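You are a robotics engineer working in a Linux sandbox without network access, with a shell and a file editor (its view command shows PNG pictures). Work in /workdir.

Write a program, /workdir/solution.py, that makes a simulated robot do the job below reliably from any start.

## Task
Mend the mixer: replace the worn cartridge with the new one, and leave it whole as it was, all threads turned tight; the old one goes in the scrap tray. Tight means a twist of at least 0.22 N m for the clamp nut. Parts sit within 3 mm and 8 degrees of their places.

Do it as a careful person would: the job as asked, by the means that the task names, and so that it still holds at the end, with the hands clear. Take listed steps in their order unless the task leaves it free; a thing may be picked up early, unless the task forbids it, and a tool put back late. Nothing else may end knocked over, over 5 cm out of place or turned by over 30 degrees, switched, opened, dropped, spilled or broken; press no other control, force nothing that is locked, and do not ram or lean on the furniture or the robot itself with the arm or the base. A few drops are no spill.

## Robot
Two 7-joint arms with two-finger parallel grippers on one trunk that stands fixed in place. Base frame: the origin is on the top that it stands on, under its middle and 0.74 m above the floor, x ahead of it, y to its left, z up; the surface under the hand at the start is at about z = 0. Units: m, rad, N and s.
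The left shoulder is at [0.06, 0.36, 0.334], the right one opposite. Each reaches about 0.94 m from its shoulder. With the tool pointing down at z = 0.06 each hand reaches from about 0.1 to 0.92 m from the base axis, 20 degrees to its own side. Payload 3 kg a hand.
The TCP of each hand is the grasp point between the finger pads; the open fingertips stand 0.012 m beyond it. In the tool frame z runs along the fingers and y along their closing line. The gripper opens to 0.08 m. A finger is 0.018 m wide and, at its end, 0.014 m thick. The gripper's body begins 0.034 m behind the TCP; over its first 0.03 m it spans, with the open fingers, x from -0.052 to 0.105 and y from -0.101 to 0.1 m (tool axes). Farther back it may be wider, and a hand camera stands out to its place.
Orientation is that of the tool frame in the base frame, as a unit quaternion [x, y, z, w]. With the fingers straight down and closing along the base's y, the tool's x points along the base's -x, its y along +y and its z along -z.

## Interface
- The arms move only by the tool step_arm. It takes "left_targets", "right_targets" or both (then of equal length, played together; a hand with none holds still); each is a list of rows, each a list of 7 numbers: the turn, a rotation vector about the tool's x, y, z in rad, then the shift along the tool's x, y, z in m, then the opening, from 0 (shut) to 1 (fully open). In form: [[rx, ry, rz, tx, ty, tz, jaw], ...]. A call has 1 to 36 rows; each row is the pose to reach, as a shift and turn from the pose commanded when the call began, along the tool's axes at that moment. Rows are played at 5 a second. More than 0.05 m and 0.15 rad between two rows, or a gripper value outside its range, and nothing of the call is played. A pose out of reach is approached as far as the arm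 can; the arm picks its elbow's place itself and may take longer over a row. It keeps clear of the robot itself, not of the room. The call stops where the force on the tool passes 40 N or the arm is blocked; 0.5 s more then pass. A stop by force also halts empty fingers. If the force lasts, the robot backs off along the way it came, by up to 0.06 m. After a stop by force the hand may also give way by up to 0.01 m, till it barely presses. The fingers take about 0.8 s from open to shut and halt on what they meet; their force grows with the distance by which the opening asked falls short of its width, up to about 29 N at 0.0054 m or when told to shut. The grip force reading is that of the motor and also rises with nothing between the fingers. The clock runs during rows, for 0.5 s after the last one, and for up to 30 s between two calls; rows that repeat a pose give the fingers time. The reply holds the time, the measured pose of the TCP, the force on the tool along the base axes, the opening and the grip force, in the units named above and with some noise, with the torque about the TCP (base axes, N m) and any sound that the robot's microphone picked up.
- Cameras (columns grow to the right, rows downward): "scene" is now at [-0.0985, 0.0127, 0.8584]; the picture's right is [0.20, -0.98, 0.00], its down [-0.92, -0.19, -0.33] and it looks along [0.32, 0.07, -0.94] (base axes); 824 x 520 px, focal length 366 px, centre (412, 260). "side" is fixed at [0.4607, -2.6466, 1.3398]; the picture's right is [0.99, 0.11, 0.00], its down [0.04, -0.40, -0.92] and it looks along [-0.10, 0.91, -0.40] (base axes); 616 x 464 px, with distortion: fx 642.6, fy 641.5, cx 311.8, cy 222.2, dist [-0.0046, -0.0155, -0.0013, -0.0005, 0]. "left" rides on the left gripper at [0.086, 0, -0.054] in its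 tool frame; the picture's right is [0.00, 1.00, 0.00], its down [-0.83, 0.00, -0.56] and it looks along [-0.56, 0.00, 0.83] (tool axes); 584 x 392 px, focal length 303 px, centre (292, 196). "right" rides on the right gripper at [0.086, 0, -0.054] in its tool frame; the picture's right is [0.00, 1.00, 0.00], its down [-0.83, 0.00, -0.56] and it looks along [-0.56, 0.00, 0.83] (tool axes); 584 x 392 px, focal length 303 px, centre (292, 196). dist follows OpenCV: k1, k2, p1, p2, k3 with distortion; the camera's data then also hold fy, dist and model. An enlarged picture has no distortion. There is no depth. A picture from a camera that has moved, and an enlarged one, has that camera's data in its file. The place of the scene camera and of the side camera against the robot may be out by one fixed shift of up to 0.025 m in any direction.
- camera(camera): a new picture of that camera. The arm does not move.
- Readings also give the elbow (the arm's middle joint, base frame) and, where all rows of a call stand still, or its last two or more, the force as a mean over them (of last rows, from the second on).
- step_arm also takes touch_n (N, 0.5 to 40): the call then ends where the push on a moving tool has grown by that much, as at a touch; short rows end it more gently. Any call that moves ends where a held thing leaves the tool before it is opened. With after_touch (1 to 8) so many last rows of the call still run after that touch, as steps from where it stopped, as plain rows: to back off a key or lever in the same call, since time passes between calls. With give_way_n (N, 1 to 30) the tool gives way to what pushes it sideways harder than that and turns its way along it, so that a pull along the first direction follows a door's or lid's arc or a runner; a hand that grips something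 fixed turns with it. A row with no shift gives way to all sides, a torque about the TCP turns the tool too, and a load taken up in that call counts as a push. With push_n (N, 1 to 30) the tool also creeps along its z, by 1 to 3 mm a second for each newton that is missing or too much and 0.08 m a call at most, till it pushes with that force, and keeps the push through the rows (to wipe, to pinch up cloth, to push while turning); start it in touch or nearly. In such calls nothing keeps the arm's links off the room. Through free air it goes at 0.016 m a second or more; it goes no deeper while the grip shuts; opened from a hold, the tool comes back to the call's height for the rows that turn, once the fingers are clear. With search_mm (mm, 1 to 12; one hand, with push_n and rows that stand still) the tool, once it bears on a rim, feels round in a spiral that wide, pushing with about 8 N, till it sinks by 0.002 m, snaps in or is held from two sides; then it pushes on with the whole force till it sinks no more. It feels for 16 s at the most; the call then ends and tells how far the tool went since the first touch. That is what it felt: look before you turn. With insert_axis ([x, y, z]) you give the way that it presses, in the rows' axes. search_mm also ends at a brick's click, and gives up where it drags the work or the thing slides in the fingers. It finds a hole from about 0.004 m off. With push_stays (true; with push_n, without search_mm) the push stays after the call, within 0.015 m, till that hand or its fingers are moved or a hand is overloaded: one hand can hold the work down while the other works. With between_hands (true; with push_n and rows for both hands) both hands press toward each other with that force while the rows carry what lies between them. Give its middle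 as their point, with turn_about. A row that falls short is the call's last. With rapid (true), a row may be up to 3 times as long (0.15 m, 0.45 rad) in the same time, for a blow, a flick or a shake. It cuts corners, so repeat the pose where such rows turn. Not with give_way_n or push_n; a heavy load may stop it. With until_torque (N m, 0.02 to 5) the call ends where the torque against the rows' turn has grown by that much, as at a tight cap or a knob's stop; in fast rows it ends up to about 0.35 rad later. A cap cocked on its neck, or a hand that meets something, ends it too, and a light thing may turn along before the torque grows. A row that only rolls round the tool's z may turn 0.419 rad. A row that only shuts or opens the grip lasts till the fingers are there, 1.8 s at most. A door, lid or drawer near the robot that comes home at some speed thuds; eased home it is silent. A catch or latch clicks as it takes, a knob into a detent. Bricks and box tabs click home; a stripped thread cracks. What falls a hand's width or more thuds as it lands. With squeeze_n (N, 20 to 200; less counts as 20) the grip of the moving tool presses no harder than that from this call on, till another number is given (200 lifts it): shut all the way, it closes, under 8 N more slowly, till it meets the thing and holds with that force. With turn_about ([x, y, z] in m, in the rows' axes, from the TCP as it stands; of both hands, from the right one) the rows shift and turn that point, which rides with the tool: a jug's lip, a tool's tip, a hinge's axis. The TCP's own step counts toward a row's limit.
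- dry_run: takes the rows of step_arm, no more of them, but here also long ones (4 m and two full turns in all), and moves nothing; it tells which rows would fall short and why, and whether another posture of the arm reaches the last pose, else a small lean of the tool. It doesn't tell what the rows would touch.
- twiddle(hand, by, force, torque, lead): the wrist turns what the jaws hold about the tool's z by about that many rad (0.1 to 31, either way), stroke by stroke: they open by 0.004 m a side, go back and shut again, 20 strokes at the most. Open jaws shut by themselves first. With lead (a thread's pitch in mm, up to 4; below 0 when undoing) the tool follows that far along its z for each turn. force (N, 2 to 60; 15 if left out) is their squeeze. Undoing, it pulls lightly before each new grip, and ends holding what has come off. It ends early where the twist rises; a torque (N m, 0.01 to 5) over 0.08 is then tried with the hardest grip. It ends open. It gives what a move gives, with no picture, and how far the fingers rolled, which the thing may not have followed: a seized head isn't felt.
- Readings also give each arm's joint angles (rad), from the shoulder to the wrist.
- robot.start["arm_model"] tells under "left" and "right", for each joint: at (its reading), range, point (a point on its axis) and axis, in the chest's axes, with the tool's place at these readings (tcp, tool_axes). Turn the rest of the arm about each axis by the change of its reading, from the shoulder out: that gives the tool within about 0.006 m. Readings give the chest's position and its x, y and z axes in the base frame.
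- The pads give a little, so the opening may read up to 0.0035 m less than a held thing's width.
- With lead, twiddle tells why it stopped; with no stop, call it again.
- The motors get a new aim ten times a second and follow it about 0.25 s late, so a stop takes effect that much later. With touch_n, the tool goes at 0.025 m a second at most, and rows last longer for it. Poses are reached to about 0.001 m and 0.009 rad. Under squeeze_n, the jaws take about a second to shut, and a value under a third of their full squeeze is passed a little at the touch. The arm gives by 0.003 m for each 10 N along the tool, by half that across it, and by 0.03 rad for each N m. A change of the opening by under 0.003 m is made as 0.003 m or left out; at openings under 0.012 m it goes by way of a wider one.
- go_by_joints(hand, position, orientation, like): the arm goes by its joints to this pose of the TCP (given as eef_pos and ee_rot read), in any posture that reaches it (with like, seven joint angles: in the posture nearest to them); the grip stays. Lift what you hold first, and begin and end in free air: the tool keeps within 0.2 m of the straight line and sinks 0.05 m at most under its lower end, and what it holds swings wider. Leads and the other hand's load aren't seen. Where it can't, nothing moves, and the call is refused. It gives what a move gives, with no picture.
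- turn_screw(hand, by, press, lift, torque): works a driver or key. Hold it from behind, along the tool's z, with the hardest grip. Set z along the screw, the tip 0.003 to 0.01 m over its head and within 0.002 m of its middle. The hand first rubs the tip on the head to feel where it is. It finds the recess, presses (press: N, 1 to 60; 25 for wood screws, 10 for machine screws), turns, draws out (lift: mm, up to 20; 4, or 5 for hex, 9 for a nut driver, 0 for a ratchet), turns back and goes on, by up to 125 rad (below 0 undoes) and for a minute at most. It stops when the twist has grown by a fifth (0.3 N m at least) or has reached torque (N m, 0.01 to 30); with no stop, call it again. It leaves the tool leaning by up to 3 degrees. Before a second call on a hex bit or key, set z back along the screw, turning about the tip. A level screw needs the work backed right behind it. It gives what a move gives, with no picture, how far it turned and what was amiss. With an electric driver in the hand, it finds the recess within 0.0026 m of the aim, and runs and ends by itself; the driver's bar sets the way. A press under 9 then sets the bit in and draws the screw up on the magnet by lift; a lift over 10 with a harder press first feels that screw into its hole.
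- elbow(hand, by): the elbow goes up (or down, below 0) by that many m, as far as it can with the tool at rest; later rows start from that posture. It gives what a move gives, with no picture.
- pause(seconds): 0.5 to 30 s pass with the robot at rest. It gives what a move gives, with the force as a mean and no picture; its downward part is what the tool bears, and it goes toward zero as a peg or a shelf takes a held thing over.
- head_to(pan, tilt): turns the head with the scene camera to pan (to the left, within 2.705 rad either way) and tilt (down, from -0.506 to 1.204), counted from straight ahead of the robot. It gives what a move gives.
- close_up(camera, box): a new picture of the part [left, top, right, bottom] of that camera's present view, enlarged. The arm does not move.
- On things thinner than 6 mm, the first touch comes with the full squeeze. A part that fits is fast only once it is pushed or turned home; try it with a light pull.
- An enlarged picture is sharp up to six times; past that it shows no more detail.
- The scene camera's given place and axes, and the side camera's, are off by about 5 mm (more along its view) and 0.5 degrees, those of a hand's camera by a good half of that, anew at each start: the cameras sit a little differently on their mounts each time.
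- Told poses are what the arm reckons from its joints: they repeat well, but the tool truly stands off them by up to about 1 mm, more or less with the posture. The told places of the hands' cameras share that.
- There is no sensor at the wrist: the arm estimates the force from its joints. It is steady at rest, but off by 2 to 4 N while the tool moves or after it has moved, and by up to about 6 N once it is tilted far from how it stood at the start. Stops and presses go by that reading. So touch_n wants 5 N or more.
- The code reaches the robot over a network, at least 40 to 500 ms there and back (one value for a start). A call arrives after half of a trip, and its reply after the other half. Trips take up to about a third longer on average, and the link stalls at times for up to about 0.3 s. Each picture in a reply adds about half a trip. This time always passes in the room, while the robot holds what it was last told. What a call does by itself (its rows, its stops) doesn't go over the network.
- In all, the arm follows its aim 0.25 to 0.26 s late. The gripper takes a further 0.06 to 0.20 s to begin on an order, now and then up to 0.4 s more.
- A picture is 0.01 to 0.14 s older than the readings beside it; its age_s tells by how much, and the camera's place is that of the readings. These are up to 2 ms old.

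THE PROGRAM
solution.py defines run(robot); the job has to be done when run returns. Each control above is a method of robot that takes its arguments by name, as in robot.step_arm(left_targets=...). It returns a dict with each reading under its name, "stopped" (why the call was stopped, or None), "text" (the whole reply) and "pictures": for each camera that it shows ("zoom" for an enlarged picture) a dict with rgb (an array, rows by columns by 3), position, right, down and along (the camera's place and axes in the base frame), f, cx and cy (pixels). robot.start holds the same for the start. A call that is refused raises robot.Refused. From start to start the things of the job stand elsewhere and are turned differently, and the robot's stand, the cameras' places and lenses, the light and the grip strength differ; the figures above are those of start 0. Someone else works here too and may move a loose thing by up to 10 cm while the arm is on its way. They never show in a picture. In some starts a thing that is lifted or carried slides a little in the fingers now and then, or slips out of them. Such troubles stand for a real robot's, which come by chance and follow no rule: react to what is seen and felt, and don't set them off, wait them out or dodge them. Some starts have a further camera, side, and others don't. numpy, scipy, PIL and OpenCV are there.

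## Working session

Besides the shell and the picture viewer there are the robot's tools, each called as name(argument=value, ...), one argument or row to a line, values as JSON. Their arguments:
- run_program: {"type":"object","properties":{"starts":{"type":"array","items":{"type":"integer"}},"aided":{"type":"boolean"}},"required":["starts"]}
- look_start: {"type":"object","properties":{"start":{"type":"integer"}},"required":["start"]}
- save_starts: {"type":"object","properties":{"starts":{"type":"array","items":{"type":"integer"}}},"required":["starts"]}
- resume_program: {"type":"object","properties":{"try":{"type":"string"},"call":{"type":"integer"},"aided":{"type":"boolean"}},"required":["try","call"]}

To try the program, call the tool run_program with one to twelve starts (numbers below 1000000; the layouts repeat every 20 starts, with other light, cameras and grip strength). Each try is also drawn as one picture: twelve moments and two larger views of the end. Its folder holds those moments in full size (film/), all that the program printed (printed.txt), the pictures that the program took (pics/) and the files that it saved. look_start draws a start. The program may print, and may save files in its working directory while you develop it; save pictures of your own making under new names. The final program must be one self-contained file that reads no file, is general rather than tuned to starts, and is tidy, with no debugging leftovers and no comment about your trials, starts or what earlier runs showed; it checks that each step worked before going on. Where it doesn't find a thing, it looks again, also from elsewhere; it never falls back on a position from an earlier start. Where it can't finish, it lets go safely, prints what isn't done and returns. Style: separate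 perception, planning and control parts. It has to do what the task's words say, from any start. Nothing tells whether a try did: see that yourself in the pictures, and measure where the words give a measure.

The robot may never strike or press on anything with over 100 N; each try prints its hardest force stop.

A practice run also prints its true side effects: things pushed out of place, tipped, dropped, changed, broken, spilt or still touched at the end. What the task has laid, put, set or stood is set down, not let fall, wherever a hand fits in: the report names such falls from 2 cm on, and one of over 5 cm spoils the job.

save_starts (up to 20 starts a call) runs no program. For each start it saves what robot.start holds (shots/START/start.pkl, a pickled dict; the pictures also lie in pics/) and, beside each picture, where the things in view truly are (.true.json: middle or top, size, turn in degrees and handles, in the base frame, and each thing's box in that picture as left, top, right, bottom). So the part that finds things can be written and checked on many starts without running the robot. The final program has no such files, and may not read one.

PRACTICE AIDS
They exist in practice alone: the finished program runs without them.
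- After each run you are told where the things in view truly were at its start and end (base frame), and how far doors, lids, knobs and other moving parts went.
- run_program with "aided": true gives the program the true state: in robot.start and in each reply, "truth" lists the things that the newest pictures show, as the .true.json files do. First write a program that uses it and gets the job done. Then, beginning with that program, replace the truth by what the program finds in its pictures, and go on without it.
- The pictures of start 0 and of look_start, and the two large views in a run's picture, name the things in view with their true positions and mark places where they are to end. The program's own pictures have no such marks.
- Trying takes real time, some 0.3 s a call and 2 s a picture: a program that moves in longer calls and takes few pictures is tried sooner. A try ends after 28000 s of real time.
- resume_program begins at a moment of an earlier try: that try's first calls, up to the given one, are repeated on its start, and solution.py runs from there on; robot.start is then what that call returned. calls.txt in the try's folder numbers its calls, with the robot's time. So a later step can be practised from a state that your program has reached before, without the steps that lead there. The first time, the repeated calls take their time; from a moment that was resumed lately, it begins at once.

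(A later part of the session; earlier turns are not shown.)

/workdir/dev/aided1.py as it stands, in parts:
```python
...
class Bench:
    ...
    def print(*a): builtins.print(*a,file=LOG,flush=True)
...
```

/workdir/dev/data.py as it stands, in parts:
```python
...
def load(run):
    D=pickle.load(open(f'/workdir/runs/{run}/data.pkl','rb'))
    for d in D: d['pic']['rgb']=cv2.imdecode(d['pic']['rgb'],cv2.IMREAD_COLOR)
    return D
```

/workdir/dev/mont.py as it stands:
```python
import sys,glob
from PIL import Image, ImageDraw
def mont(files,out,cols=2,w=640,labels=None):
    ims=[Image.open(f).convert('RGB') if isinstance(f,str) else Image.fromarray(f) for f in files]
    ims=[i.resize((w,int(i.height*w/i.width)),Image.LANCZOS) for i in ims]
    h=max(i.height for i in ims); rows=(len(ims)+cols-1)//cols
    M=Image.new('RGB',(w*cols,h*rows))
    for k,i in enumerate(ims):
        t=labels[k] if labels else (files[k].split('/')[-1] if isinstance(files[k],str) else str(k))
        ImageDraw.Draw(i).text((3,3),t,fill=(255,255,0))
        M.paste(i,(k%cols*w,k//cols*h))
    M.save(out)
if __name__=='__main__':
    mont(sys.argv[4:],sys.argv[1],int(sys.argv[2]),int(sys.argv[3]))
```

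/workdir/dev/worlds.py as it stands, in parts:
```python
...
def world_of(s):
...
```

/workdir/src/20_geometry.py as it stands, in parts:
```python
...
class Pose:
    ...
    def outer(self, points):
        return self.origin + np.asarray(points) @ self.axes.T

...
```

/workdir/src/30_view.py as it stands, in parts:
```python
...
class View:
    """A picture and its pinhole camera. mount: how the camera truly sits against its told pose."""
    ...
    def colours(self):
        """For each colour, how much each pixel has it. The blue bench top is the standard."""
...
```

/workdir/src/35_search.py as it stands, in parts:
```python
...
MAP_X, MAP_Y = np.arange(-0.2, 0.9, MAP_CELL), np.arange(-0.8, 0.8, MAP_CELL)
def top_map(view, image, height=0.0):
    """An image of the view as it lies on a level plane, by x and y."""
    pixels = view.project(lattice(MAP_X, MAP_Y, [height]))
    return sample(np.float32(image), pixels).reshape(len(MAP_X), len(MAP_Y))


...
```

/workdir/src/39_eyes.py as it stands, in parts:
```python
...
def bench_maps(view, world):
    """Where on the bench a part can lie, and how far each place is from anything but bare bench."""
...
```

```bash
cd /workdir && cat src/70_job.py; cat dev/p_perch.py; cat dev/trace.py
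```

```text
# =============================================================================
# The job
# =============================================================================

NUT_PITCH = 1.5            # mm
THREAD = 0.004             # how far above its seat the nut rests when it is off its thread
NUT_TORQUE = 0.4           # N m, what the nut is tightened with
TIGHT = 0.3                # N m, with a margin over the 0.22 that count as tight
STROKE = 2.4               # the angle of one stroke on the nut
THREAD_STROKES = 9         # so many run it over the whole thread
PUSH_FITS = ("sleeve", "lever")
TRIES = 10


class Job(Worker):
    """The steps of mending the mixer."""

    def steps(self):
        """(what is to be done, how) in order."""
        yield "find the mixer, the tray and the new cartridge", self.get_bearings
        for name in reversed(STACK):
            yield f"take off the {PARTS[name].title}", partial(self.set_aside, name)
        yield "put the worn cartridge in the scrap tray", self.scrap
        for name in ("new", *STACK):
            yield f"fit the {PARTS[name].title}", partial(self.fit, name)
        yield "see that the worn cartridge is in the tray, and clear the hands", self.finish

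    def persist(self, step):
        """Do a step; after a trouble, free the hand and take the step up from where things stand."""
        for attempt in range(1, TRIES + 1):
            try:
                if attempt > 1:
                    self.recover()
                return step()
            except SETBACKS as trouble:
                if attempt == TRIES:
                    raise
                print(f"trying again: {trouble}")

    def get_bearings(self):
        world, scene = self.world, self.cameras["scene"]
        for side in self.arms:
            self.rest(side)
        scene.mount = None
        view = scene.view()
        seen = find_mixer(view)
        if seen is None:
            raise Trouble("the mixer is not to be seen")
        world.mixer = Pose.level(seen.origin * [1, 1, 0], seen.heading)
        world.fitted = ["old", *STACK]
        world.leaflet = find_leaflet(view, world.sights("leaflet"))
        self.calibrate(working_side(world))
        scene.mount = Pose((world.mixer.origin - seen.origin) @ view.told.axes, np.eye(3))
        self.survey()
        view = scene.view(world.mixer.origin, 0.6)
        new = best_of(find_anywhere(view, world, "new", world.sights("new")), MAYBE)
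        if new is None:
            self.locate("new")
        else:
            world.loose["new"] = new
            self.doubt("new")

    # --- taking apart --------------------------------------------------------

    def reach_round(self, name, rise=0.0):
        """Bring the working hand's open fingers round a part on the mixer."""
        side = working_side(self.world)
        move = self.go(plan_removals(self.world, side, name, self.arms[side].tool))
        self.arm.close_in(move.tool.shifted(rise * UP))

    def take_off(self, name):
        """Take the topmost part off the mixer."""
        if name == "nut":
            self.reach_round(name, THREAD)
            self.unscrew()
        else:
            self.reach_round(name)
            self.grip(name, self.world.seat(name))
        self.world.fitted.remove(name)
        self.lift_clear()

    def turn_nut(self, angle, torque, afresh=False):
        """One stroke of the hand that is round the nut. Gives the twist that ended it, if any.
        Short strokes about the wrist's middle change the arm's posture least; afresh restores it."""
        arm, part = self.arm, PARTS["nut"]
        arm.set_opening(part.width + 0.012)
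        if afresh or arm.is_numb:
            self.unwind(arm)
            self.reach_round("nut", THREAD)
        place = self.world.seat("nut").origin + (THREAD + part.grip) * UP
        start = Pose(place, tool_axes(bearing(place - SHOULDERS[arm.side]) + angle / 2))
        stances = stances_along([arm.stance, stance_of(arm.side, start)])
        arm.travel([arm.tool] + [tool_at(arm.side, stance) for stance in stances])
        arm.close_in(start, steps=0)
        return arm.twiddle(angle, NUT_PITCH, torque)

    def unscrew(self):
        """Undo the nut until it follows a light pull."""
        arm, part = self.arm, PARTS["nut"]
        for strokes in (THREAD_STROKES, 3, 3, 3):
            for _ in range(strokes):
                self.turn_nut(-STROKE, 2 * NUT_TORQUE)
                if arm.opening < part.width + 0.003:   # a stroke ends shut on a nut that is off
                    break
            self.close_on("nut")
            if self.comes_free(14.0):
                return self.note_held("nut", Pose.level(arm.tool.origin - part.grip * UP))
        raise Trouble("the clamp nut does not come off its thread")

    def note_if_threaded(self):
        """A nut that has dropped back on its thread may have caught in it."""
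        world = self.world
        self.locate("nut")
        nut, resting = world.loose["nut"], world.seat("nut").shifted(THREAD / 2 * UP)
        if np.linalg.norm(nut.origin - resting.origin) < THREAD and nut.tilt < 0.1:
            self.note_fitted("nut")

    def is_set_aside(self, name):
        """Whether a part is off the mixer and out of the tray."""
        self.locate(name)
        middle = self.world.loose[name].outer(PARTS[name].shape.middle)
        return self.world.floor(middle) == 0.0 and middle[2] < 0.05

    def set_aside(self, name):
        takers = [working_side(self.world)]
        if name == "nut" and name not in self.world.fitted:
            self.note_if_threaded()
        if name in self.world.fitted:
            self.take_off(name)
            self.put_on_bench(takers)
        if not self.is_set_aside(name):
            self.pick_up(name, takers)
            self.put_on_bench(takers)
            if not self.is_set_aside(name):
                raise Trouble(f"the {PARTS[name].title} is not on the bench")

    def in_tray(self, name):
        self.locate(name)
        points = self.world.tray.inner(self.world.loose[name].outer(PARTS[name].shape.points))
        return (np.abs(points[:, :2]).max(0) < TRAY.high[:2]).all() and points[:, 2].min() < 0.012

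    def scrap(self):
        """Stand the worn cartridge in the tray, by way of the bench if no hand reaches both."""
        world = self.world
        for _ in range(6):
            if "old" not in world.fitted and self.in_tray("old"):
                return
            self.survey()
            if world.tray is None:
                raise Trouble("the scrap tray is not to be seen")
            takers = tray_takers(world)
            if "old" in world.fitted:
                self.take_off("old")
            else:
                self.pick_up("old", takers)
            if self.arm.side in takers:
                self.put_in_tray()
            else:
                self.put_on_bench(takers)
        raise Trouble("the worn cartridge does not get into the tray")

    # --- putting together ----------------------------------------------------

    def fit(self, name):
        """Take a part, standing it up or handing it over first if need be, and fit it."""
        world, side = self.world, working_side(self.world)
        if name in world.fitted:
            self.take_off(name)
            self.put_on_bench([side])
        for _ in range(6):
            self.pick_up(name, [side], to_fit=True)
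            if self.arm.side == side and plan_fittings(world, side, name, self.held):
                self.insert(name)
                return self.check_seated(name)
            self.put_on_bench([side])
        raise Trouble(f"there is no hold on the {PARTS[name].title} with which to fit it")

    def foot_height(self):
        """How far the held part is above its seat."""
        return (self.arm.tool @ self.held).origin[2] - PARTS[self.load].seat

    def insert(self, name):
        world, arm, part = self.world, self.arm, PARTS[name]
        moves = rank_at_mixer(world, name, plan_fittings(world, arm.side, name, self.held), arm.tool)
        above = (world.summit + 0.015 - part.seat) * UP
        move = self.go((replace(move, tool=move.tool.shifted(above)) for move in moves), back=0.0)
        if arm.is_numb:
            self.unwind(arm)
            self.go([move], back=0.0)
        self.check_hold()
        if not is_good_hold(name, self.held):
            raise Trouble(f"the {part.title} has shifted in the fingers")
        seated = min((move.tool for move in plan_fittings(world, arm.side, name, self.held) or [move]),
                     key=lambda tool: np.linalg.norm(turn_between(tool.axes, arm.tool.axes)))
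        arm.sounds = ""
        self.slide_on(name, seated)
        if name in PUSH_FITS:
            self.press_home()
        self.let_go()
        if name in PUSH_FITS and not arm.heard_it_latch:
            raise Trouble(f"the {part.title} has come loose again")
        if name == "nut":
            self.screw_down()

    def slide_on(self, name, seated):
        """Lower the part over the mixer until it bears on its seat, its catch or its thread."""
        arm, part = self.arm, PARTS[name]
        slack = {"nut": 0.0065, "sleeve": 0.006, "lever": 0.005}.get(name, 0.0025)
        for rise in (0.008, 0.005, 0.002):
            if arm.feel_to(seated.shifted((part.entry - part.seat + rise) * UP), 10.0, 0.004):
                break
        for _ in range(4):
            arm.feel_to(arm.tool.shifted(-(self.foot_height() + 0.004) * UP))
            if self.foot_height() > slack:
                self.check_hold()
            if self.foot_height() <= slack:
                return
            if name == "new" and self.foot_height() < 0.008:
                arm.press_and_twist(6.0, 0.16)
            else:
                arm.press(9.0, search_mm=4)
        raise Trouble(f"the {part.title} does not go on")

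    def press_home(self):
        """Push the held part straight down, ever harder, until it snaps."""
        arm = self.arm
        for force in (17, 24, 30):
            if not arm.heard_it_latch:
                arm.press(force, give_way_n=2)
        if not arm.heard_it_latch:
            arm.press_on(0.002)
        if not arm.heard_it_latch:
            raise Trouble(f"the {PARTS[self.load].title} does not snap home")

    def screw_down(self):
        """Turn the nut, which rests on its thread, until two strokes running end tight."""
        arm, tight = self.arm, 0
        self.note_fitted("nut")
        self.reach_round("nut", THREAD)
        for _ in range(2 * THREAD_STROKES):
            tight = tight + 1 if self.turn_nut(STROKE, NUT_TORQUE, afresh=tight > 0) >= TIGHT else 0
            if tight == 2:
                arm.set_opening(finger_room("nut")[0])
                return arm.move_to(backed(arm.tool, HOVER), 0.015)
        raise Trouble("the clamp nut does not get tight")

    def check_seated(self, name):
        seat = self.world.seat(name)
        sighting = measure_on_mixer(self.view_of(name, seat, 0.02), name, seat, self.screens(name))
        if sighting.merit < MAYBE or not close_to(sighting.pose, seat, 0.003, 0.1):
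            raise Trouble(f"the {PARTS[name].title} is not on its seat")
        self.note_fitted(name)

    def note_fitted(self, name):
        self.world.loose.pop(name, None)
        self.leads.pop(name, None)
        if name not in self.world.fitted:
            self.world.fitted.append(name)

    def finish(self):
        world = self.world
        tray = world.tray
        self.survey()
        if np.linalg.norm(world.tray.origin - tray.origin) > 0.015:
            self.doubt("old", world.tray.origin)
        self.scrap()
        for side in self.arms:
            self.rest(side)


def run(robot):
    job = Job(robot)
    steps = list(job.steps())
    for index, (_, step) in enumerate(steps):
        try:
            job.persist(step)
        except SETBACKS as trouble:
            with suppress(*SETBACKS):
                job.recover()
            job.give_up()
            print(f"Stopped: {trouble}. Not done:", "; ".join(what for what, _ in steps[index:]))
            return
    print("The mixer is whole again, and the worn cartridge is in the scrap tray.")
_OUT=open('probe.txt','w')
def _steps(self):
    yield 'b',self.get_bearings
    rng=np.random.default_rng(int(abs(self.arm.robot.start['left_eef_pos'][0])*1e4))
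    def drop():
        arm=self.arm
        if 'lever' in self.world.fitted: self.take_off('lever')
        else: self.pick_up('lever',[working_side(self.world)],True)
        mv=plan_fittings(self.world,arm.side,'lever',self.held)[0]
        self.go([replace(mv,tool=mv.tool.shifted(.033*UP))],back=0.0)
        arm.move_to(arm.tool.turned(rng.uniform(-.6,.6)*UP).shifted([*rng.uniform(-.003,.003,2),-.008]))
        arm.set_opening(.076,wait=3); self.recover()
    def back():
        t=_S['t']
        try: self.persist(partial(self.set_aside,'lever')); r='ok'
        except Trouble as e: r=str(e)
        print(r,round(_S['t']-t),file=_OUT,flush=True)
        if r!='ok': raise SystemError
    def once():
        arm=self.arm
        try: drop()
        finally: pass
    for k in range(3):
        yield 'd',once
        yield 'r',back
_ih=Job.is_holding
Job.is_holding=lambda j: _ih(j) and j.arm.opening<.07
Job.steps=_steps
# ---- dev tracing
import builtins, time as _time, traceback as _tb, functools as _ft
np.set_printoptions(suppress=True,precision=1,linewidth=200)
_LOG=open('log.txt','w'); _S=dict(truth={},t=0,n=0,job=None,depth=0,cpu=_time.process_time())
_NAMES={'mixer lever':'lever','cover sleeve':'sleeve','clamp nut':'nut','pressure ring':'ring','worn cartridge':'old','new cartridge':'new','scrap tray':'tray'}
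def log(*a): builtins.print(f"{_S['n']:4d} {_S['t']:6.1f}",'  '*_S['depth'],*a,file=_LOG,flush=True)
class _Robot:
    def __init__(s,r): s._r=r; s.start=r.start; s.Refused=r.Refused; s._take(r.start)
    def _take(s,rep):
        _S['t']=rep.get('time_s',_S['t'])
        for t in rep.get('truth') or []:
            if t['name'] in _NAMES: _S['truth'][_NAMES[t['name']]]=dict(t,at=_S['n'])
    def __getattr__(s,k):
        def f(**a):
            _S['n']+=1
            try: rep=getattr(s._r,k)(**a)
            except s.Refused as e: log('REFUSED',k,str(e)[:200]); raise
            s._take(rep); txt=rep['text']; j=_S['job']
            notes=[l[l.find('(row'):][:110] if k=='dry_run' else l[:150] for l in txt.split('\n') if l.startswith(('heard','fingers rolled')) or 'out of reach' in l or 'fall short' in l or (a.get('search_mm') and 'search' in l)]
            st=rep.get('stopped') or ''
            if (notes or st or k in('twiddle','elbow','go_by_joints') or 'push_n' in a) and j:
                sd=j.arm.side
                log('.',k,{x:y for x,y in a.items() if x in('push_n','search_mm','touch_n')} or '','TOUCH' if 'as much as' in st else st[:110],*notes,*((np.array(rep[sd+'_eef_pos'])*1000,rep[sd+'_contact_force'],'q',*np.round(rep[sd+'_joint angles'][:3],2)) if k!='dry_run' else ()))
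            return rep
        return f
def _err(n,pose):
    t=_S['truth'].get(n)
    if pose is None: return 'None'
    s=f"at{pose.origin*1000} tilt {np.degrees(pose.tilt):.0f}"
    if t is None or 'centre' not in t: return s
    P=pose.outer(PARTS[n].shape.points); c=(P.min(0)+P.max(0))/2
    if t['tilt']<8:
        h=np.radians(t['yaw']-90); o=np.array([*t['centre'][:2],t['foot_top_z'][0]])-unit(h)*{'lever':.0298,'new':.0015,'old':.0015}.get(n,0)
        s+=f" ERR{(pose.origin-o)*1000}"+(f" dh {np.degrees(wrap(pose.heading-h)):.1f}" if n in('lever','new') else '')
    else: s+=f" ERR~{(pose.outer(PARTS[n].shape.middle)-t['centre'])*1000}"
    return s+f" (true tilt {t['tilt']}{'' if t['at']>=_S['n']-1 else ' stale'})"
def _wrap(owner,name,after=None,quiet=False):
    f=owner[name] if isinstance(owner,dict) else getattr(owner,name)
    @_ft.wraps(f)
    def g(*a,**k):
        if not quiet: log('>',name,*[x if isinstance(x,(str,list)) else x*1000 for x in a if isinstance(x,(str,np.ndarray))]); _S['depth']+=1
        try: r=f(*a,**k)
        except SETBACKS as e:
            if not getattr(e,'_l',0): log('!!',name,e if isinstance(e,Trouble) else _tb.format_exc()); e._l=1
            raise
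        finally: _S['depth']-=not quiet
        if after: log('=',name,after(r,*a,**k))
        return r
    owner.__setitem__(name,g) if isinstance(owner,dict) else setattr(owner,name,g)
for _n in 'set_aside scrap fit finish pick_up put_on_bench put_in_tray recover insert survey unwind unscrew screw_down draw_out make_room'.split(): _wrap(Job,_n)
_wrap(Job,'calibrate',lambda r,j,s:f"{j.cameras[s].mount.origin*1000} {Rotation.from_matrix(j.cameras[s].mount.axes).as_rotvec()*1000} mixer {j.world.mixer.origin*1000} {np.degrees(j.world.mixer.heading):.1f} "+_err('sleeve',j.world.seat('sleeve')),True)
_wrap(Job,'inspect',lambda r,j,n,s:f'm{r[0]:.2f} '+_err(n,r[1]))
_wrap(Job,'go',lambda r,j,*a,**k:f"{r.side} {r.tool.origin*1000} twist,pitch,roll {np.degrees(stance_of(r.side,r.tool)[3:]).round()} q {' '.join('%.2f'%x for x in j.arm.joints[:3])}",True)
_wrap(Job,'check_hold',lambda r,j:f"{j.load} {j.held.origin*1000} lean {np.degrees(lean_of(j.held)):.1f} o {j.arm.opening} "+_err(j.load,j.arm.tool@j.held),True)
_G=globals(); _best=best_of
def best_of(s,least):
    _S['merit']=f"m{s[0].merit:.2f}({s[0].edges:.2f},{s[0].colour:.2f},{s[0].shown:.2f})" if s else 'none'; return _best(s,least)
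_wrap(_G,'find_again',lambda r,v,n,*a,**k:f"{n} {_S['merit']} "+_err(n,r),True)
_wrap(_G,'find_in_hand',lambda r,*a:_S['merit']+(' NOT SEEN' if r is None else ''),True)
_wrap(_G,'find_tray',lambda r,*a:f"{_S['merit']} {None if r is None else r.origin*1000} true {_S['truth'].get('tray',{}).get('top')}",True)
_wrap(_G,'examine',lambda r,v,w,n,*a:f"{n} {len(v)} m{r[0]:.2f} "+_err(n,r[1][-1]),True)
_wrap(_G,'turn_to_tab',lambda r,v,p,*a:f"lead {r[1]:.1f} "+_err('new',p[-1].turned(r[0]*p[-1].axes[:,2])),True)
_wrap(_G,'measure_on_mixer',lambda r,v,n,*a:f"{n} m{r.merit:.2f} "+_err(n,r.pose),True)
_wrap(_G,'find_anywhere',lambda r,v,w,n,*a:f"{n} "+' | '.join(f"m{s.merit:.2f} {(s.pose.origin*1000).round()} t{np.degrees(s.pose.tilt):.0f}" for s in r[:3])+f" TRUE {_S['truth'].get(n,{}).get('centre')} {_S['truth'].get(n,{}).get('tilt')}",True)
_wrap(_G,'is_bare',lambda r,*a:str(r),True)
import pickle as _pk
_REC=[]
def _plain(x):
    if isinstance(x,View): return ('View',x.told.origin,x.centre,x.focal,_plain(x.camera),_plain(x.told))
    if isinstance(x,Pose): return ('Pose',x.origin,x.axes)
    if isinstance(x,World): return ('World',{k:_plain(v) for k,v in vars(x).items() if k not in('bench','bare')})
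    if isinstance(x,Shape): return ('Shape',next((k for k,v in _G.items() if v is x),None) or next((k for k,v in PARTS.items() if v.shape is x),None) or 2*float(x.blocks[0].pose.origin[1]-x.blocks[0].half[1]))
    if isinstance(x,dict): return {k:_plain(v) for k,v in x.items()}
    if isinstance(x,(list,tuple)): return [_plain(v) for v in x]
    return x
def _record(name):
    f=_G[name]
    def g(*a):
        _REC.append(dict(fn=name,n=_S['n'],args=_plain(a),truth=dict(_S['truth']))); return f(*a)
    _G[name]=g
for _n in 'find_in_hand find_again examine measure_on_mixer find_anywhere fit_mount plan_grasps plan_drags'.split(): _record(_n)
_init=Job.__init__
def _init2(s,r): _init(s,r); _S['job']=s
Job.__init__=_init2
_run=run
def run(robot):
    try: _run(_Robot(robot))
    except Exception: log(_tb.format_exc()); builtins.print(_tb.format_exc()[-900:])
    _pk.dump(_REC,open('rec.pkl','wb')); builtins.print('cpu',round(_time.process_time()-_S['cpu']),'calls',_S['n'])
```

View /workdir/start0/pics/000_side.png

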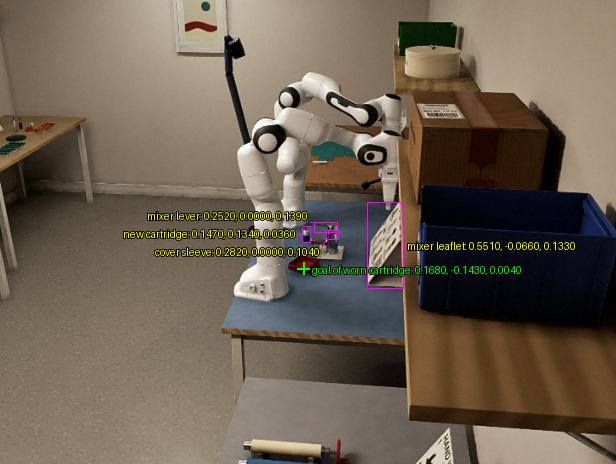

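View /workdir/start0/pics/000_scene.png

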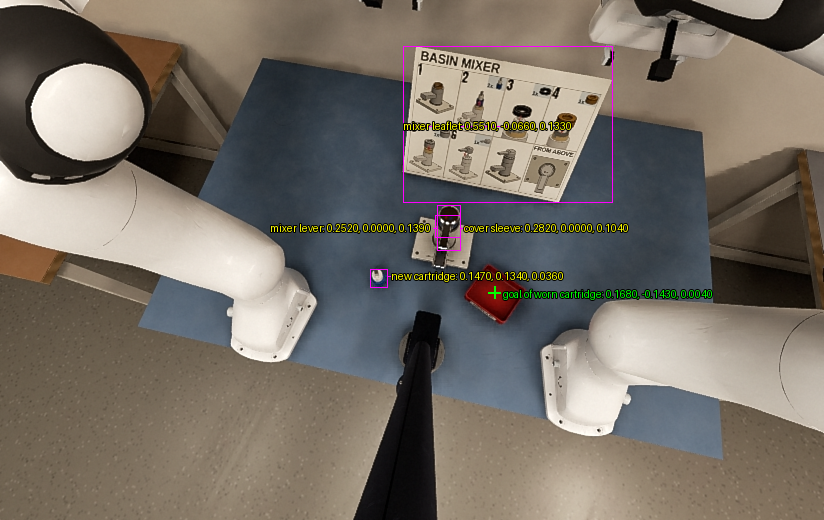

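```bash
cd /workdir && ls runs | tail -8; ls runs/047*; W=210 ./lg '047*' 'force on|passed|stopped' | head -60; ls shots | head -50; ls shots/0 shots/0/pics
```

```text
046_start111
046_start116
047_start102
047_start103
047_start107
047_start110
047_start115
047_start121
runs/047_start102:
calls.txt
film.png
log.txt
printed.txt
probe.txt
rec.pkl
solution.py

runs/047_start103:
calls.txt
film.png
log.txt
printed.txt
probe.txt
rec.pkl
solution.py

runs/047_start107:
calls.txt
film.png
log.txt
printed.txt
probe.txt
rec.pkl
solution.py

runs/047_start110:
calls.txt
film.png
log.txt
printed.txt
probe.txt
rec.pkl
solution.py

runs/047_start115:
calls.txt
film.png
log.txt
printed.txt
probe.txt
rec.pkl
solution.py

runs/047_start121:
calls.txt
film.png
log.txt
printed.txt
probe.txt
rec.pkl
solution.py
## 047_start102
 310 828.8 . step_arm stopped in row 10 (left hand): the force on the tool passed its limit at 47 N (the readings are from after the [708.7 697.7 116.4] [0.5, -1.8, 0.0] q -0.52 0.81 0.04
 310 828.8 !! go the left hand was stopped: stopped in row 10 (left hand): the force on the tool passed its limit at 47 N (the readings are from after the stop); the commanded pose is now the measured one
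 406 1099.8 . step_arm stopped in row 15 (left hand): the force on the tool passed its limit at 52 N (the readings are from after the [715.1 552.5 128.2] [2.0, -2.3, -0.2] q -0.76 0.71 0.53
 406 1099.8 !! go the left hand was stopped: stopped in row 15 (left hand): the force on the tool passed its limit at 52 N (the readings are from after the stop); the commanded pose is now the measured one
 454 1256.4 . step_arm stopped in row 8 (left hand): the force on the tool passed its limit at 47 N (the readings are from after the [745.8 641.7 110.1] [-1.0, -2.6, 0.5] q -0.3 0.87 -0.13
 454 1256.4 !! go the left hand was stopped: stopped in row 8 (left hand): the force on the tool passed its limit at 47 N (the readings are from after the stop); the commanded pose is now the measured one
 456 1258.4 . step_arm stopped in row 6 (left hand): the force on the tool passed its limit at 40 N (the readings are from after the [746.6 591.1 151.7] [-1.3, -2.5, 1.6] q -0.23 0.74 -0.12
 456 1258.4 !! go the left hand was stopped: stopped in row 6 (left hand): the force on the tool passed its limit at 40 N (the readings are from after the stop); the commanded pose is now the measured one
 579 1662.4 . step_arm stopped in row 10 (left hand): the force on the tool passed its limit at 63 N (the readings are from after the [709.3 668.4 111.6] [1.6, -1.5, -0.5] q 0.02 0.89 -0.61
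 579 1662.4 !! go the left hand was stopped: stopped in row 10 (left hand): the force on the tool passed its limit at 63 N (the readings are from after the stop); the commanded pose is now the measured one
 788 2280.2 . step_arm stopped in row 11 (right hand): the force on the tool passed its limit at 40 N (the readings are from after th [ 736.7 -326.6 171.7] [0.2, 1.2, -2.5] q 0.3 0.58 -0.3
 788 2280.2 !! go the right hand was stopped: stopped in row 11 (right hand): the force on the tool passed its limit at 40 N (the readings are from after the stop); the commanded pose is now the measured one
 831 2430.7 . step_arm stopped in row 8 (left hand): the force on the tool passed its limit at 65 N (the readings are from after the [740.7 649.9 112.9] [1.7, -4.4, -0.4] q -0.52 0.83 0.14
 831 2430.7 !! go the left hand was stopped: stopped in row 8 (left hand): the force on the tool passed its limit at 65 N (the readings are from after the stop); the commanded pose is now the measured one
 913 2673.4 . step_arm stopped in row 9 (left hand): the force on the tool passed its limit at 62 N (the readings are from after the [708.8 537.4 126.4] [2.7, -1.8, 2.0] q -0.4 0.61 0.15
 913 2673.4 !! go the left hand was stopped: stopped in row 9 (left hand): the force on the tool passed its limit at 62 N (the readings are from after the stop); the commanded pose is now the measured one
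1214 3607.6 . step_arm stopped in row 5 (left hand): the force on the tool passed its limit at 68 N (the readings are from after the [735.9 648.8 113.5] [2.7, -2.1, -0.1] q -0.53 0.81 0.16
1214 3607.6 !! go the left hand was stopped: stopped in row 5 (left hand): the force on the tool passed its limit at 68 N (the readings are from after the stop); the commanded pose is now the measured one
1339 3972.3 . step_arm stopped in row 9 (left hand): the force on the tool passed its limit at 40 N (the readings are from after the [744.6 649.8 118. ] [1.0, -3.2, 0.4] q -0.68 0.9 0.39
1339 3972.3 !! go the left hand was stopped: stopped in row 9 (left hand): the force on the tool passed its limit at 40 N (the readings are from after the stop); the commanded pose is now the measured one
## 047_start103
 488 1243.9 . step_arm stopped in row 8 (left hand): the force on the tool passed its limit at 95 N (the readings are from after the [664.9 635. 110.9] [-1.6, 0.6, 1.2] q -0.82 0.69 0.44
 488 1243.9 !! go the left hand was stopped: stopped in row 8 (left hand): the force on the tool passed its limit at 95 N (the readings are from after the stop); the commanded pose is now the measured one
 635 1702.0 . step_arm stopped in row 7 (left hand): the force on the tool passed its limit at 59 N (the readings are from after the [665.1 644.2 117.6] [-0.1, -1.1, -0.3] q -0.75 0.66 0.35
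 635 1702.0 !! go the left hand was stopped: stopped in row 7 (left hand): the force on the tool passed its limit at 59 N (the readings are from after the stop); the commanded pose is now the measured one
 989 2401.8 . step_arm stopped in row 19 (right hand): the force on the tool passed its limit at 81 N (the readings are from after th [ 652.8 -170.4 226.1] [-3.5, 0.0, -0.1] q 0.56 0.34 -0.27
 989 2401.8 !! go the right hand was stopped: stopped in row 19 (right hand): the force on the tool passed its limit at 81 N (the readings are from after the stop); the commanded pose is now the measured one
 991 2403.2 . step_arm stopped in row 3 (right hand): the force on the tool passed its limit at 40 N (the readings are from after the [ 655.7 -184.9 227.2] [-5.6, 0.5, 1.5] q 0.56 0.34 -0.29
 991 2403.2 !! go the right hand was stopped: stopped in row 3 (right hand): the force on the tool passed its limit at 40 N (the readings are from after the stop); the commanded pose is now the measured one
1123 2800.4 . step_arm stopped in row 7 (right hand): the force on the tool passed its limit at 76 N (the readings are from after the [ 655.4 -123.8 269.6] [-6.5, -0.9, 0.0] q 0.44 0.33 -0.06
1123 2800.4 !! go the right hand was stopped: stopped in row 7 (right hand): the force on the tool passed its limit at 76 N (the readings are from after the stop); the commanded pose is now the measured one
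1139 2850.5 . step_arm stopped in row 9 (right hand): the force on the tool passed its limit at 60 N (the readings are from after the [ 650.6 -174.6 171.6] [-6.3, -1.4, 1.3] q 0.43 0.4 -0.13
1139 2850.5 !! go the right hand was stopped: stopped in row 9 (right hand): the force on the tool passed its limit at 60 N (the readings are from after the stop); the commanded pose is now the measured one
1141 2852.1 . step_arm stopped in row 4 (right hand): the force on the tool passed its limit at 40 N (the readings are from after the [ 651.8 -181. 173.1] [-7.8, -0.5, 2.9] q 0.46 0.39 -0.17
1141 2852.1 !! go the right hand was stopped: stopped in row 4 (right hand): the force on the tool passed its limit at 40 N (the readings are from after the stop); the commanded pose is now the measured one
1319 3363.7 . step_arm stopped in row 8 (right hand): the force on the tool passed its limit at 43 N (the readings are from after the [ 648.6 -167.2 174.2] [-3.4, -1.1, 1.8] q 0.39 0.41 -0.08
1319 3363.7 !! go the right hand was stopped: stopped in row 8 (right hand): the force on the tool passed its limit at 43 N (the readings are from after the stop); the commanded pose is now the measured one
1402 3623.1 . step_arm stopped in row 7 (left hand): the force on the tool passed its limit at 80 N (the readings are from after the [665.4 632.9 113. ] [-1.7, 0.7, 0.6] q -0.83 0.69 0.46
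1402 3623.1 !! go the left hand was stopped: stopped in row 7 (left hand): the force on the tool passed its limit at 80 N (the readings are from after the stop); the commanded pose is now the measured one
1581 4148.2 . step_arm stopped in row 7 (left hand): the force on the tool passed its limit at 56 N (the readings are from after the [663.6 651.5 114.8] [1.0, -0.1, 0.3] q -1.02 0.78 0.67
1581 4148.2 !! go the left hand was stopped: stopped in row 7 (left hand): the force on the tool passed its limit at 56 N (the readings are from after the stop); the commanded pose is now the measured one
1704 4359.8 . step_arm stopped in row 9 (right hand): the force on the tool passed its limit at 57 N (the readings are from after the [ 649.6 -172.1 172.2] [-4.1, -0.7, 0.3] q 0.39 0.4 -0.08
1704 4359.8 !! go the right hand was stopped: stopped in row 9 (right hand): the force on the tool passed its limit at 57 N (the readings are from after the stop); the commanded pose is now the measured one
1859 4813.6 . step_arm stopped in row 9 (right hand): the force on the tool passed its limit at 65 N (the readings are from after the [ 650.1 -172.7 172. ] [-3.1, -0.6, 0.2] q 0.48 0.4 -0.18
1859 4813.6 !! go the right hand was stopped: stopped in row 9 (right hand): the force on the tool passed its limit at 65 N (the readings are from after the stop); the commanded pose is now the measured one
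1861 4815.5 . step_arm stopped in row 6 (right hand): the force on the tool passed its limit at 40 N (the readings are from after the [ 650.6 -194.8 172.2] [-4.3, -1.6, 1.4] q 0.53 0.39 -0.26
1861 4815.5 !! go the right hand was stopped: stopped in row 6 (right hand): the force on the tool passed its limit at 40 N (the readings are from after the stop); the commanded pose is now the measured one
## 047_start107
 174 534.4 . step_arm stopped in row 9 (left hand): the force on the tool passed its limit at 40 N (the readings are from after the [641. 545.9 112.8] [1.7, 1.3, 0.2] q -0.47 0.5 0.16
 174 534.4 !! go the left hand was stopped: stopped in row 9 (left hand): the force on the tool passed its limit at 40 N (the readings are from after the stop); the commanded pose is now the measured one
 575 1880.2 . step_arm stopped in row 13 (left hand): the force on the tool passed its limit at 60 N (the readings are from after the [631.6 565.8 115.4] [2.4, 0.1, 0.0] q -0.67 0.49 0.32
 575 1880.2 !! go the left hand was stopped: stopped in row 13 (left hand): the force on the tool passed its limit at 60 N (the readings are from after the stop); the commanded pose is now the measured one
 761 2501.0 . step_arm stopped in row 11 (left hand): the force on the tool passed its limit at 40 N (the readings are from after the [640.3 516.4 129.7] [0.8, -1.2, 0.8] q -0.6 0.46 0.34
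 761 2501.0 !! go the left hand was stopped: stopped in row 11 (left hand): the force on the tool passed its limit at 40 N (the readings are from after the stop); the commanded pose is now the measured one
1242 4089.8 . step_arm stopped in row 12 (right hand): the force on the tool passed its limit at 53 N (the readings are from after th [ 630.7 -470.2 114.4] [-1.1, -0.1, 0.0] q 0.16 0.44 -0.34
1242 4089.8 !! go the right hand was stopped: stopped in row 12 (right hand): the force on the tool passed its limit at 53 N (the readings are from after the stop); the commanded pose is now the measured one
1376 4545.6 . step_arm stopped in row 12 (left hand): the force on the tool passed its limit at 86 N (the readings are from after the [615.2 516.4 108.9] [-2.0, 1.3, 0.1] q -0.31 0.43 0.04
1376 4545.6 !! go the left hand was stopped: stopped in row 12 (left hand): the force on the tool passed its limit at 86 N (the readings are from after the stop); the commanded pose is now the measured one
1655 5468.4 . step_arm stopped in row 15 (right hand): the force on the tool passed its limit at 50 N (the readings are from after th [ 616.4 -516.3 126. ] [-2.1, 0.2, 0.5] q -0.1 0.38 -0.18
0
1
10
11
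12
13
14
15
16
17
18
19
2
3
4
5
6
7
8
9
shots/0:
pics
start.pkl

shots/0/pics:
000_left.json
000_left.png
000_left.true.json
000_right.json
000_right.png
000_right.true.json
000_scene.json
000_scene.png
000_scene.true.json
000_side.json
000_side.png
000_side.true.json
```

```bash
cd /workdir && cat dev/worlds.py; cat dev/core.py; cat dev/rec.py; cat dev/draw.py; cat shots/0/pics/000_scene.true.json | head -60
```

```text
from core import source
import numpy as np, json, glob, time, itertools
G=source('/workdir/src/[1234]*.py'); globals().update(G)
np.set_printoptions(suppress=True,precision=3,linewidth=170)
def world_of(s):
    T={t['name']:t for t in json.load(open(glob.glob(f'/workdir/shots/{s}/pics/*scene.true.json')[0]))['things']}
    t=T['scrap tray']; L=T['mixer leaflet']; h=np.radians(L['yaw']+90); n=T['new cartridge']
    W=World(mixer=Pose.level([*T['cover sleeve']['centre'][:2],0],np.pi),tray=Pose.level([*t.get('top',t.get('centre'))[:2],0],np.radians(t['yaw'])),
      leaflet=Pose.level(np.array([*L['centre'][:2],0])-.0965*unit(h),h),fitted=['old',*STACK])
    W.loose['new']=Pose.level([*n['centre'][:2],0],np.radians(n['yaw']-90))
    X,Y=np.meshgrid(MAP_X,MAP_Y,indexing='ij'); W.bare=np.minimum(.6-X,.55-abs(Y))
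    return W
# dev: load the sources as one module
import glob,sys,os
sys.path.insert(0,'/workdir/dev')
def source(pattern='/workdir/src/*.py'):
    G={}
    for f in sorted(glob.glob(pattern)): exec(compile(open(f).read(),f,'exec'),G)
    return G
# dev: load recorded perception calls
import pickle,json,glob,os,numpy as np,sys
from PIL import Image
sys.path.insert(0,'/workdir/dev')
from core import source
G=source(); globals().update({k:v for k,v in G.items() if not k.startswith('__')})
np.set_printoptions(suppress=True,precision=1,linewidth=200)
class Run:
    def __init__(s,name):
        s.d='/workdir/runs/'+name; s.rec=pickle.load(open(s.d+'/rec.pkl','rb'))
        s.pics=[(f[:-5]+'.png',json.load(open(f))) for f in sorted(glob.glob(s.d+'/pics/*zoom.json'))]
    def pic(s,origin,centre,focal,n):
        c=[(i,f,j) for i,(f,j) in enumerate(s.pics) if np.abs(np.array(j['position'])-origin).max()<2e-4 and abs(j['cx']-.5-centre[0])<.11 and abs(j['cy']-.5-centre[1])<.11 and abs(j['f']-focal)<.11]
        assert c,'no pic'
        i,f,j=c[0]; return dict(j,rgb=np.array(Image.open(f).convert('RGB'))),f
    def live(s,x,n=0):
        if isinstance(x,tuple) and x and isinstance(x[0],str):
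            if x[0]=='Pose': return Pose(x[1],x[2])
            if x[0]=='View':
                p,f=s.pic(x[1],x[2],x[3],n); v=View(p); v.camera=s.live(x[4]); v.told=s.live(x[5]); v.file=f; return v
            if x[0]=='World': return World(**{k:s.live(v) for k,v in x[1].items()})
            if x[0]=='Shape':
                if isinstance(x[1],float): return fingers(round(x[1],4))
                return PARTS[x[1]].shape if x[1] in PARTS else G[x[1]]
        if isinstance(x,dict): return {k:s.live(v) for k,v in x.items()}
        if isinstance(x,list): return [s.live(v) for v in x]
        return x
    def calls(s,fn):
        for r in s.rec:
            if r['fn']==fn: yield r['n'],s.live(r['args']),r['truth']
def true_pose(n,truth):
    t=truth.get(n)
    if not t or 'centre' not in t or t['tilt']>8: return None
    h=np.radians(t['yaw']-90)
    return Pose.level(np.array([*t['centre'][:2],t['foot_top_z'][0]])-unit(h)*{'lever':.0298,'new':.0015,'old':.0015}.get(n,0),h)
import numpy as np, cv2
def overlay(view,items,others=(),zoom=2,col=(0,255,0),img=None):
    im=cv2.resize(view.rgb,None,fx=zoom,fy=zoom,interpolation=cv2.INTER_CUBIC) if img is None else img
    for shape,pose in items:
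        _,px,n=view.outline(shape,pose,others)
        for p in px: cv2.circle(im,tuple(np.round(((p+.5)*zoom-.5)*8).astype(int)),8,col,-1,cv2.LINE_AA,3)
    return im
{"time_s": 0.0, "things": [{"name": "new cartridge", "centre": [0.147, 0.134, 0.036], "size": [0.035, 0.038, 0.072], "yaw": 20.0, "tilt": 0, "foot_top_z": [0.0, 0.072], "box": [370, 269, 387, 287]}, {"name": "cover sleeve", "centre": [0.282, 0.0, 0.104], "size": [0.054, 0.054, 0.032], "yaw": -90.0, "tilt": 0, "foot_top_z": [0.088, 0.12], "box": [435, 215, 460, 237]}, {"name": "mixer lever", "centre": [0.252, 0.0, 0.139], "size": [0.048, 0.107, 0.032], "yaw": -90.0, "tilt": 0, "foot_top_z": [0.123, 0.155], "box": [437, 205, 460, 250]}, {"name": "scrap tray", "top": [0.168, -0.143, 0.004], "size": [0.104, 0.094], "yaw": -115.0}, {"name": "mixer leaflet", "centre": [0.551, -0.066, 0.133], "size": [0.42, 0.193, 0.265], "yaw": -91.0, "tilt": 0, "foot_top_z": [0.0, 0.265], "box": [403, 46, 612, 202]}]}
```

```bash
cd /workdir && python3 dev/mont.py m.png 5 400 $(for i in 0 1 2 3 4 5 6 7 8 9 10 11 12 13 14 15 16 17 18 19; do echo shots/$i/pics/000_scene.png; done); ls shots/*/pics/000_side.png | wc -l
```

```text
14
```

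View /workdir/m.png

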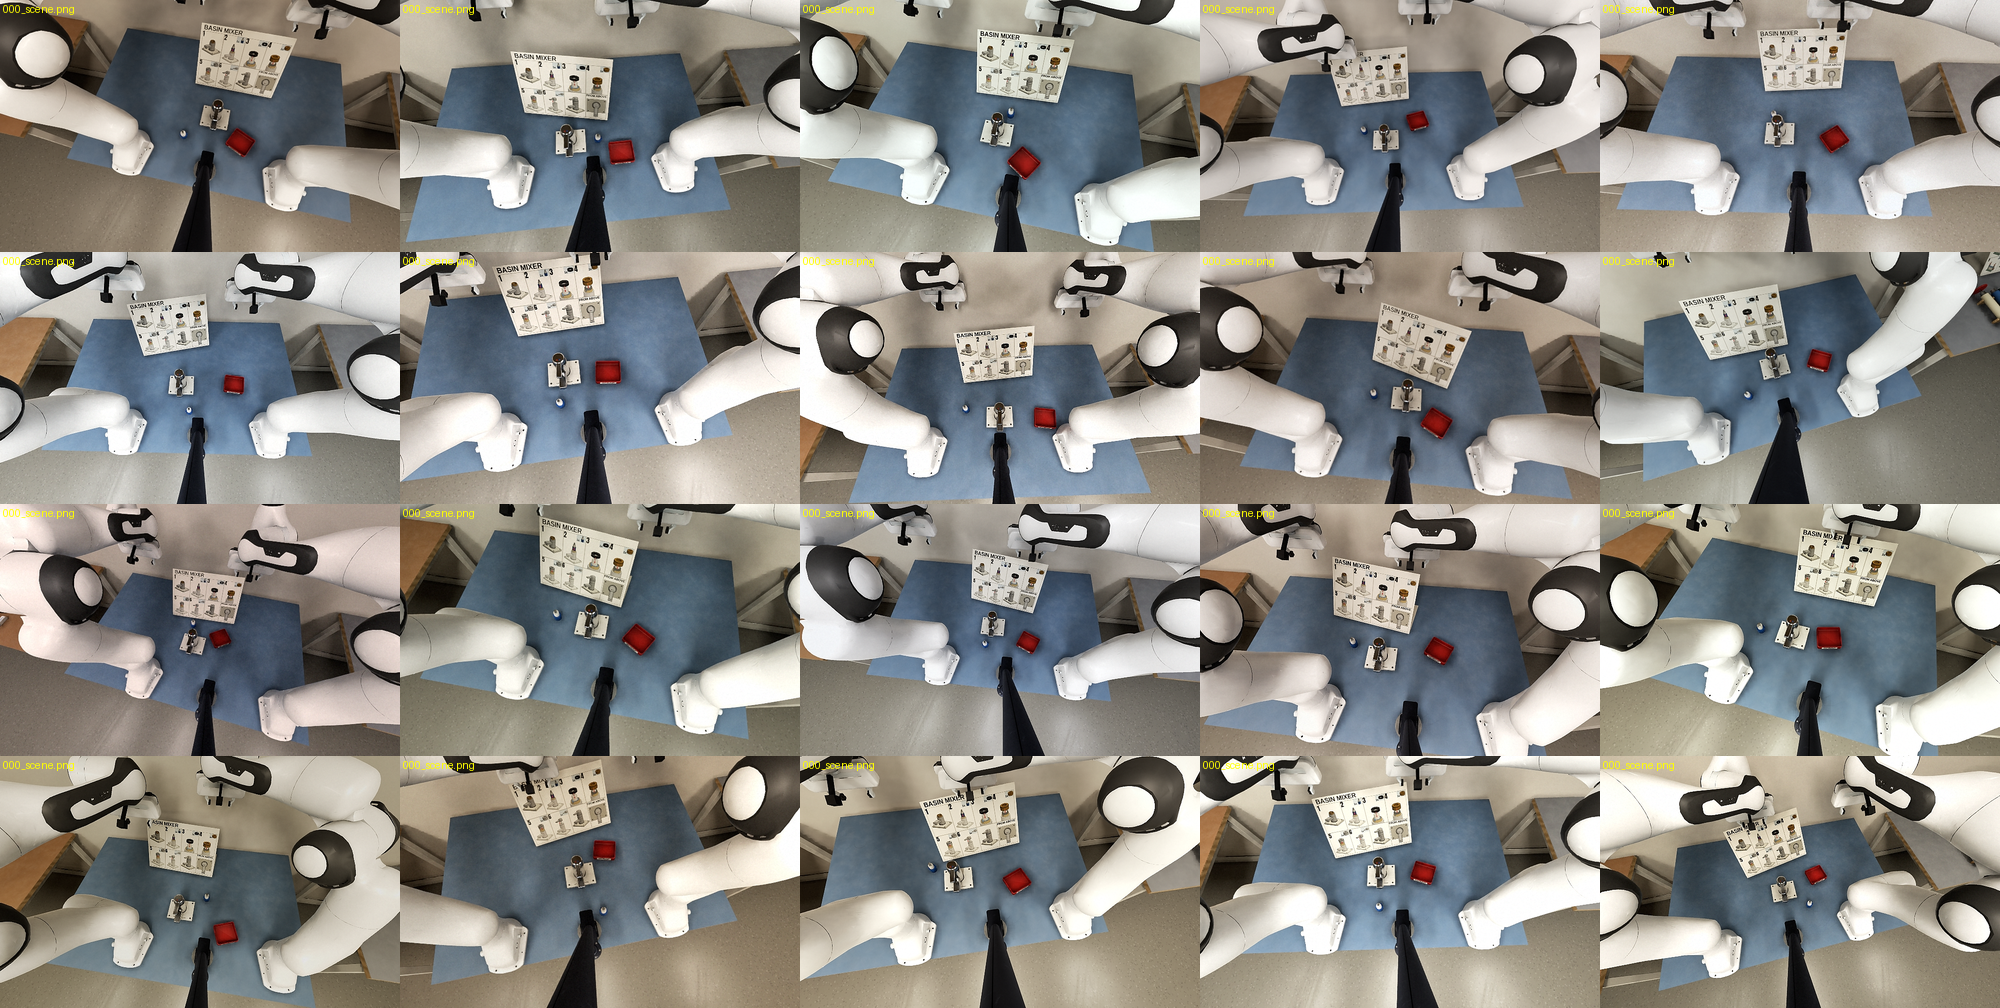

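```bash
cd /workdir/dev && cat > t_bench.py <<'EOF'
from worlds import *
import pickle, cv2
ims=[]
for s in range(20):
    st=pickle.load(open(f'/workdir/shots/{s}/start.pkl','rb'))
    v=View(st['pictures']['scene']); W=world_of(s)
    bench,bare=bench_maps(v,W)
    blue = ndimage.binary_opening(top_map(v, v.colours["bench"]) > 0.5, iterations=2)
    xs=MAP_X[bench.any(1)]; ys=MAP_Y[bench.any(0)]
    back=W.leaflet.outer([[.193,y,0] for y in(-.21,.21)])[:,0].max()
    print(s,'x',xs.min().round(3),xs.max().round(3),'y',ys.min().round(3),ys.max().round(3),'leaflet back',back.round(3),'head',np.degrees(W.leaflet.heading).round(),'mixer',W.mixer.origin[:2],'tray',W.tray.origin[:2],'new',W.loose['new'].origin[:2], 'start x', st['left_eef_pos'][0], st['right_eef_pos'][0])
    top=np.dstack([top_map(v,v.rgb[...,k]) for k in range(3)]).astype(np.uint8)
    e=bench^ndimage.binary_erosion(bench); top[e]=(0,255,0)
    ims.append(top[::-1,::-1])
cv2.imwrite('/workdir/m2.png',np.vstack([np.hstack(ims[i:i+5]) for i in range(0,20,5)])[...,::-1])
EOF
python3 t_bench.py
```

```text
0 x -0.08 0.724 y -0.632 0.644 leaflet back 0.651 head -1.0 mixer [0.282 0.   ] tray [ 0.168 -0.143] new [0.147 0.134] start x 0.5271 0.5218
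1 x -0.144 0.68 y -0.54 0.76 leaflet back 0.541 head -11.0 mixer [0.182 0.1  ] tray [ 0.101 -0.131] new [ 0.174 -0.03 ] start x 0.5512 0.4624
2 x -0.052 0.76 y -0.536 0.748 leaflet back 0.693 head 2.0 mixer [0.282 0.1  ] tray [ 0.156 -0.042] new [0.385 0.057] start x 0.5135 0.4826
3 x -0.128 0.68 y -0.568 0.712 leaflet back 0.692 head 6.0 mixer [0.232 0.05 ] tray [ 0.336 -0.133] new [0.276 0.172] start x 0.46 0.5817
4 x -0.072 0.74 y -0.532 0.756 leaflet back 0.75 head 4.0 mixer [0.282 0.1  ] tray [ 0.25  -0.165] new [0.364 0.132] start x 0.5342 0.5031
5 x -0.076 0.744 y -0.524 0.76 leaflet back 0.75 head 13.0 mixer [0.282 0.1  ] tray [ 0.283 -0.2  ] new [0.123 0.049] start x 0.4599 0.509
6 x -0.076 0.736 y -0.532 0.748 leaflet back 0.709 head 3.0 mixer [0.282 0.1  ] tray [ 0.252 -0.094] new [0.135 0.122] start x 0.4305 0.481
7 x -0.176 0.632 y -0.648 0.636 leaflet back 0.623 head 6.0 mixer [0.182 0.   ] tray [ 0.159 -0.24 ] new [0.217 0.182] start x 0.6312 0.5735
8 x -0.04 0.768 y -0.632 0.644 leaflet back 0.672 head -20.0 mixer [0.282 0.   ] tray [ 0.166 -0.141] new [0.276 0.157] start x 0.5674 0.4811
9 x -0.04 0.772 y -0.644 0.648 leaflet back 0.602 head -3.0 mixer [0.282 0.   ] tray [ 0.239 -0.231] new [0.157 0.158] start x 0.6027 0.6176
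10 x -0.08 0.732 y -0.492 0.776 leaflet back 0.676 head 4.0 mixer [0.282 0.15 ] tray [ 0.35  -0.005] new [0.406 0.185] start x 0.5134 0.5328
11 x -0.064 0.752 y -0.528 0.76 leaflet back 0.652 head -10.0 mixer [0.282 0.1  ] tray [ 0.238 -0.115] new [0.291 0.263] start x 0.4572 0.5358
12 x -0.064 0.736 y -0.548 0.728 leaflet back 0.659 head -10.0 mixer [0.282 0.1  ] tray [ 0.192 -0.117] new [0.152 0.129] start x 0.5019 0.4823
13 x -0.052 0.772 y -0.52 0.776 leaflet back 0.689 head -11.0 mixer [0.282 0.15 ] tray [ 0.337 -0.115] new [0.333 0.294] start x 0.4831 0.5353
14 x -0.076 0.744 y -0.484 0.776 leaflet back 0.735 head 3.0 mixer [0.282 0.15 ] tray [ 0.304 -0.017] new [0.262 0.3  ] start x 0.4422 0.5803
15 x -0.12 0.7 y -0.488 0.776 leaflet back 0.69 head -4.0 mixer [0.232 0.15 ] tray [ 0.128 -0.104] new [0.312 0.018] start x 0.4165 0.6029
16 x -0.044 0.772 y -0.636 0.652 leaflet back 0.746 head 10.0 mixer [0.282 0.   ] tray [ 0.385 -0.144] new [ 0.075 -0.075] start x 0.5193 0.5335
17 x -0.056 0.756 y -0.492 0.776 leaflet back 0.636 head 8.0 mixer [0.282 0.15 ] tray [ 0.218 -0.137] new [0.348 0.272] start x 0.4547 0.4849
18 x -0.056 0.764 y -0.568 0.724 leaflet back 0.658 head 12.0 mixer [0.282 0.1  ] tray [ 0.28  -0.114] new [0.107 0.105] start x 0.4265 0.4812
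19 x -0.068 0.74 y -0.632 0.64 leaflet back 0.7 head 13.0 mixer [0.282 0.   ] tray [ 0.336 -0.218] new [ 0.156 -0.129] start x 0.4808 0.3846
```

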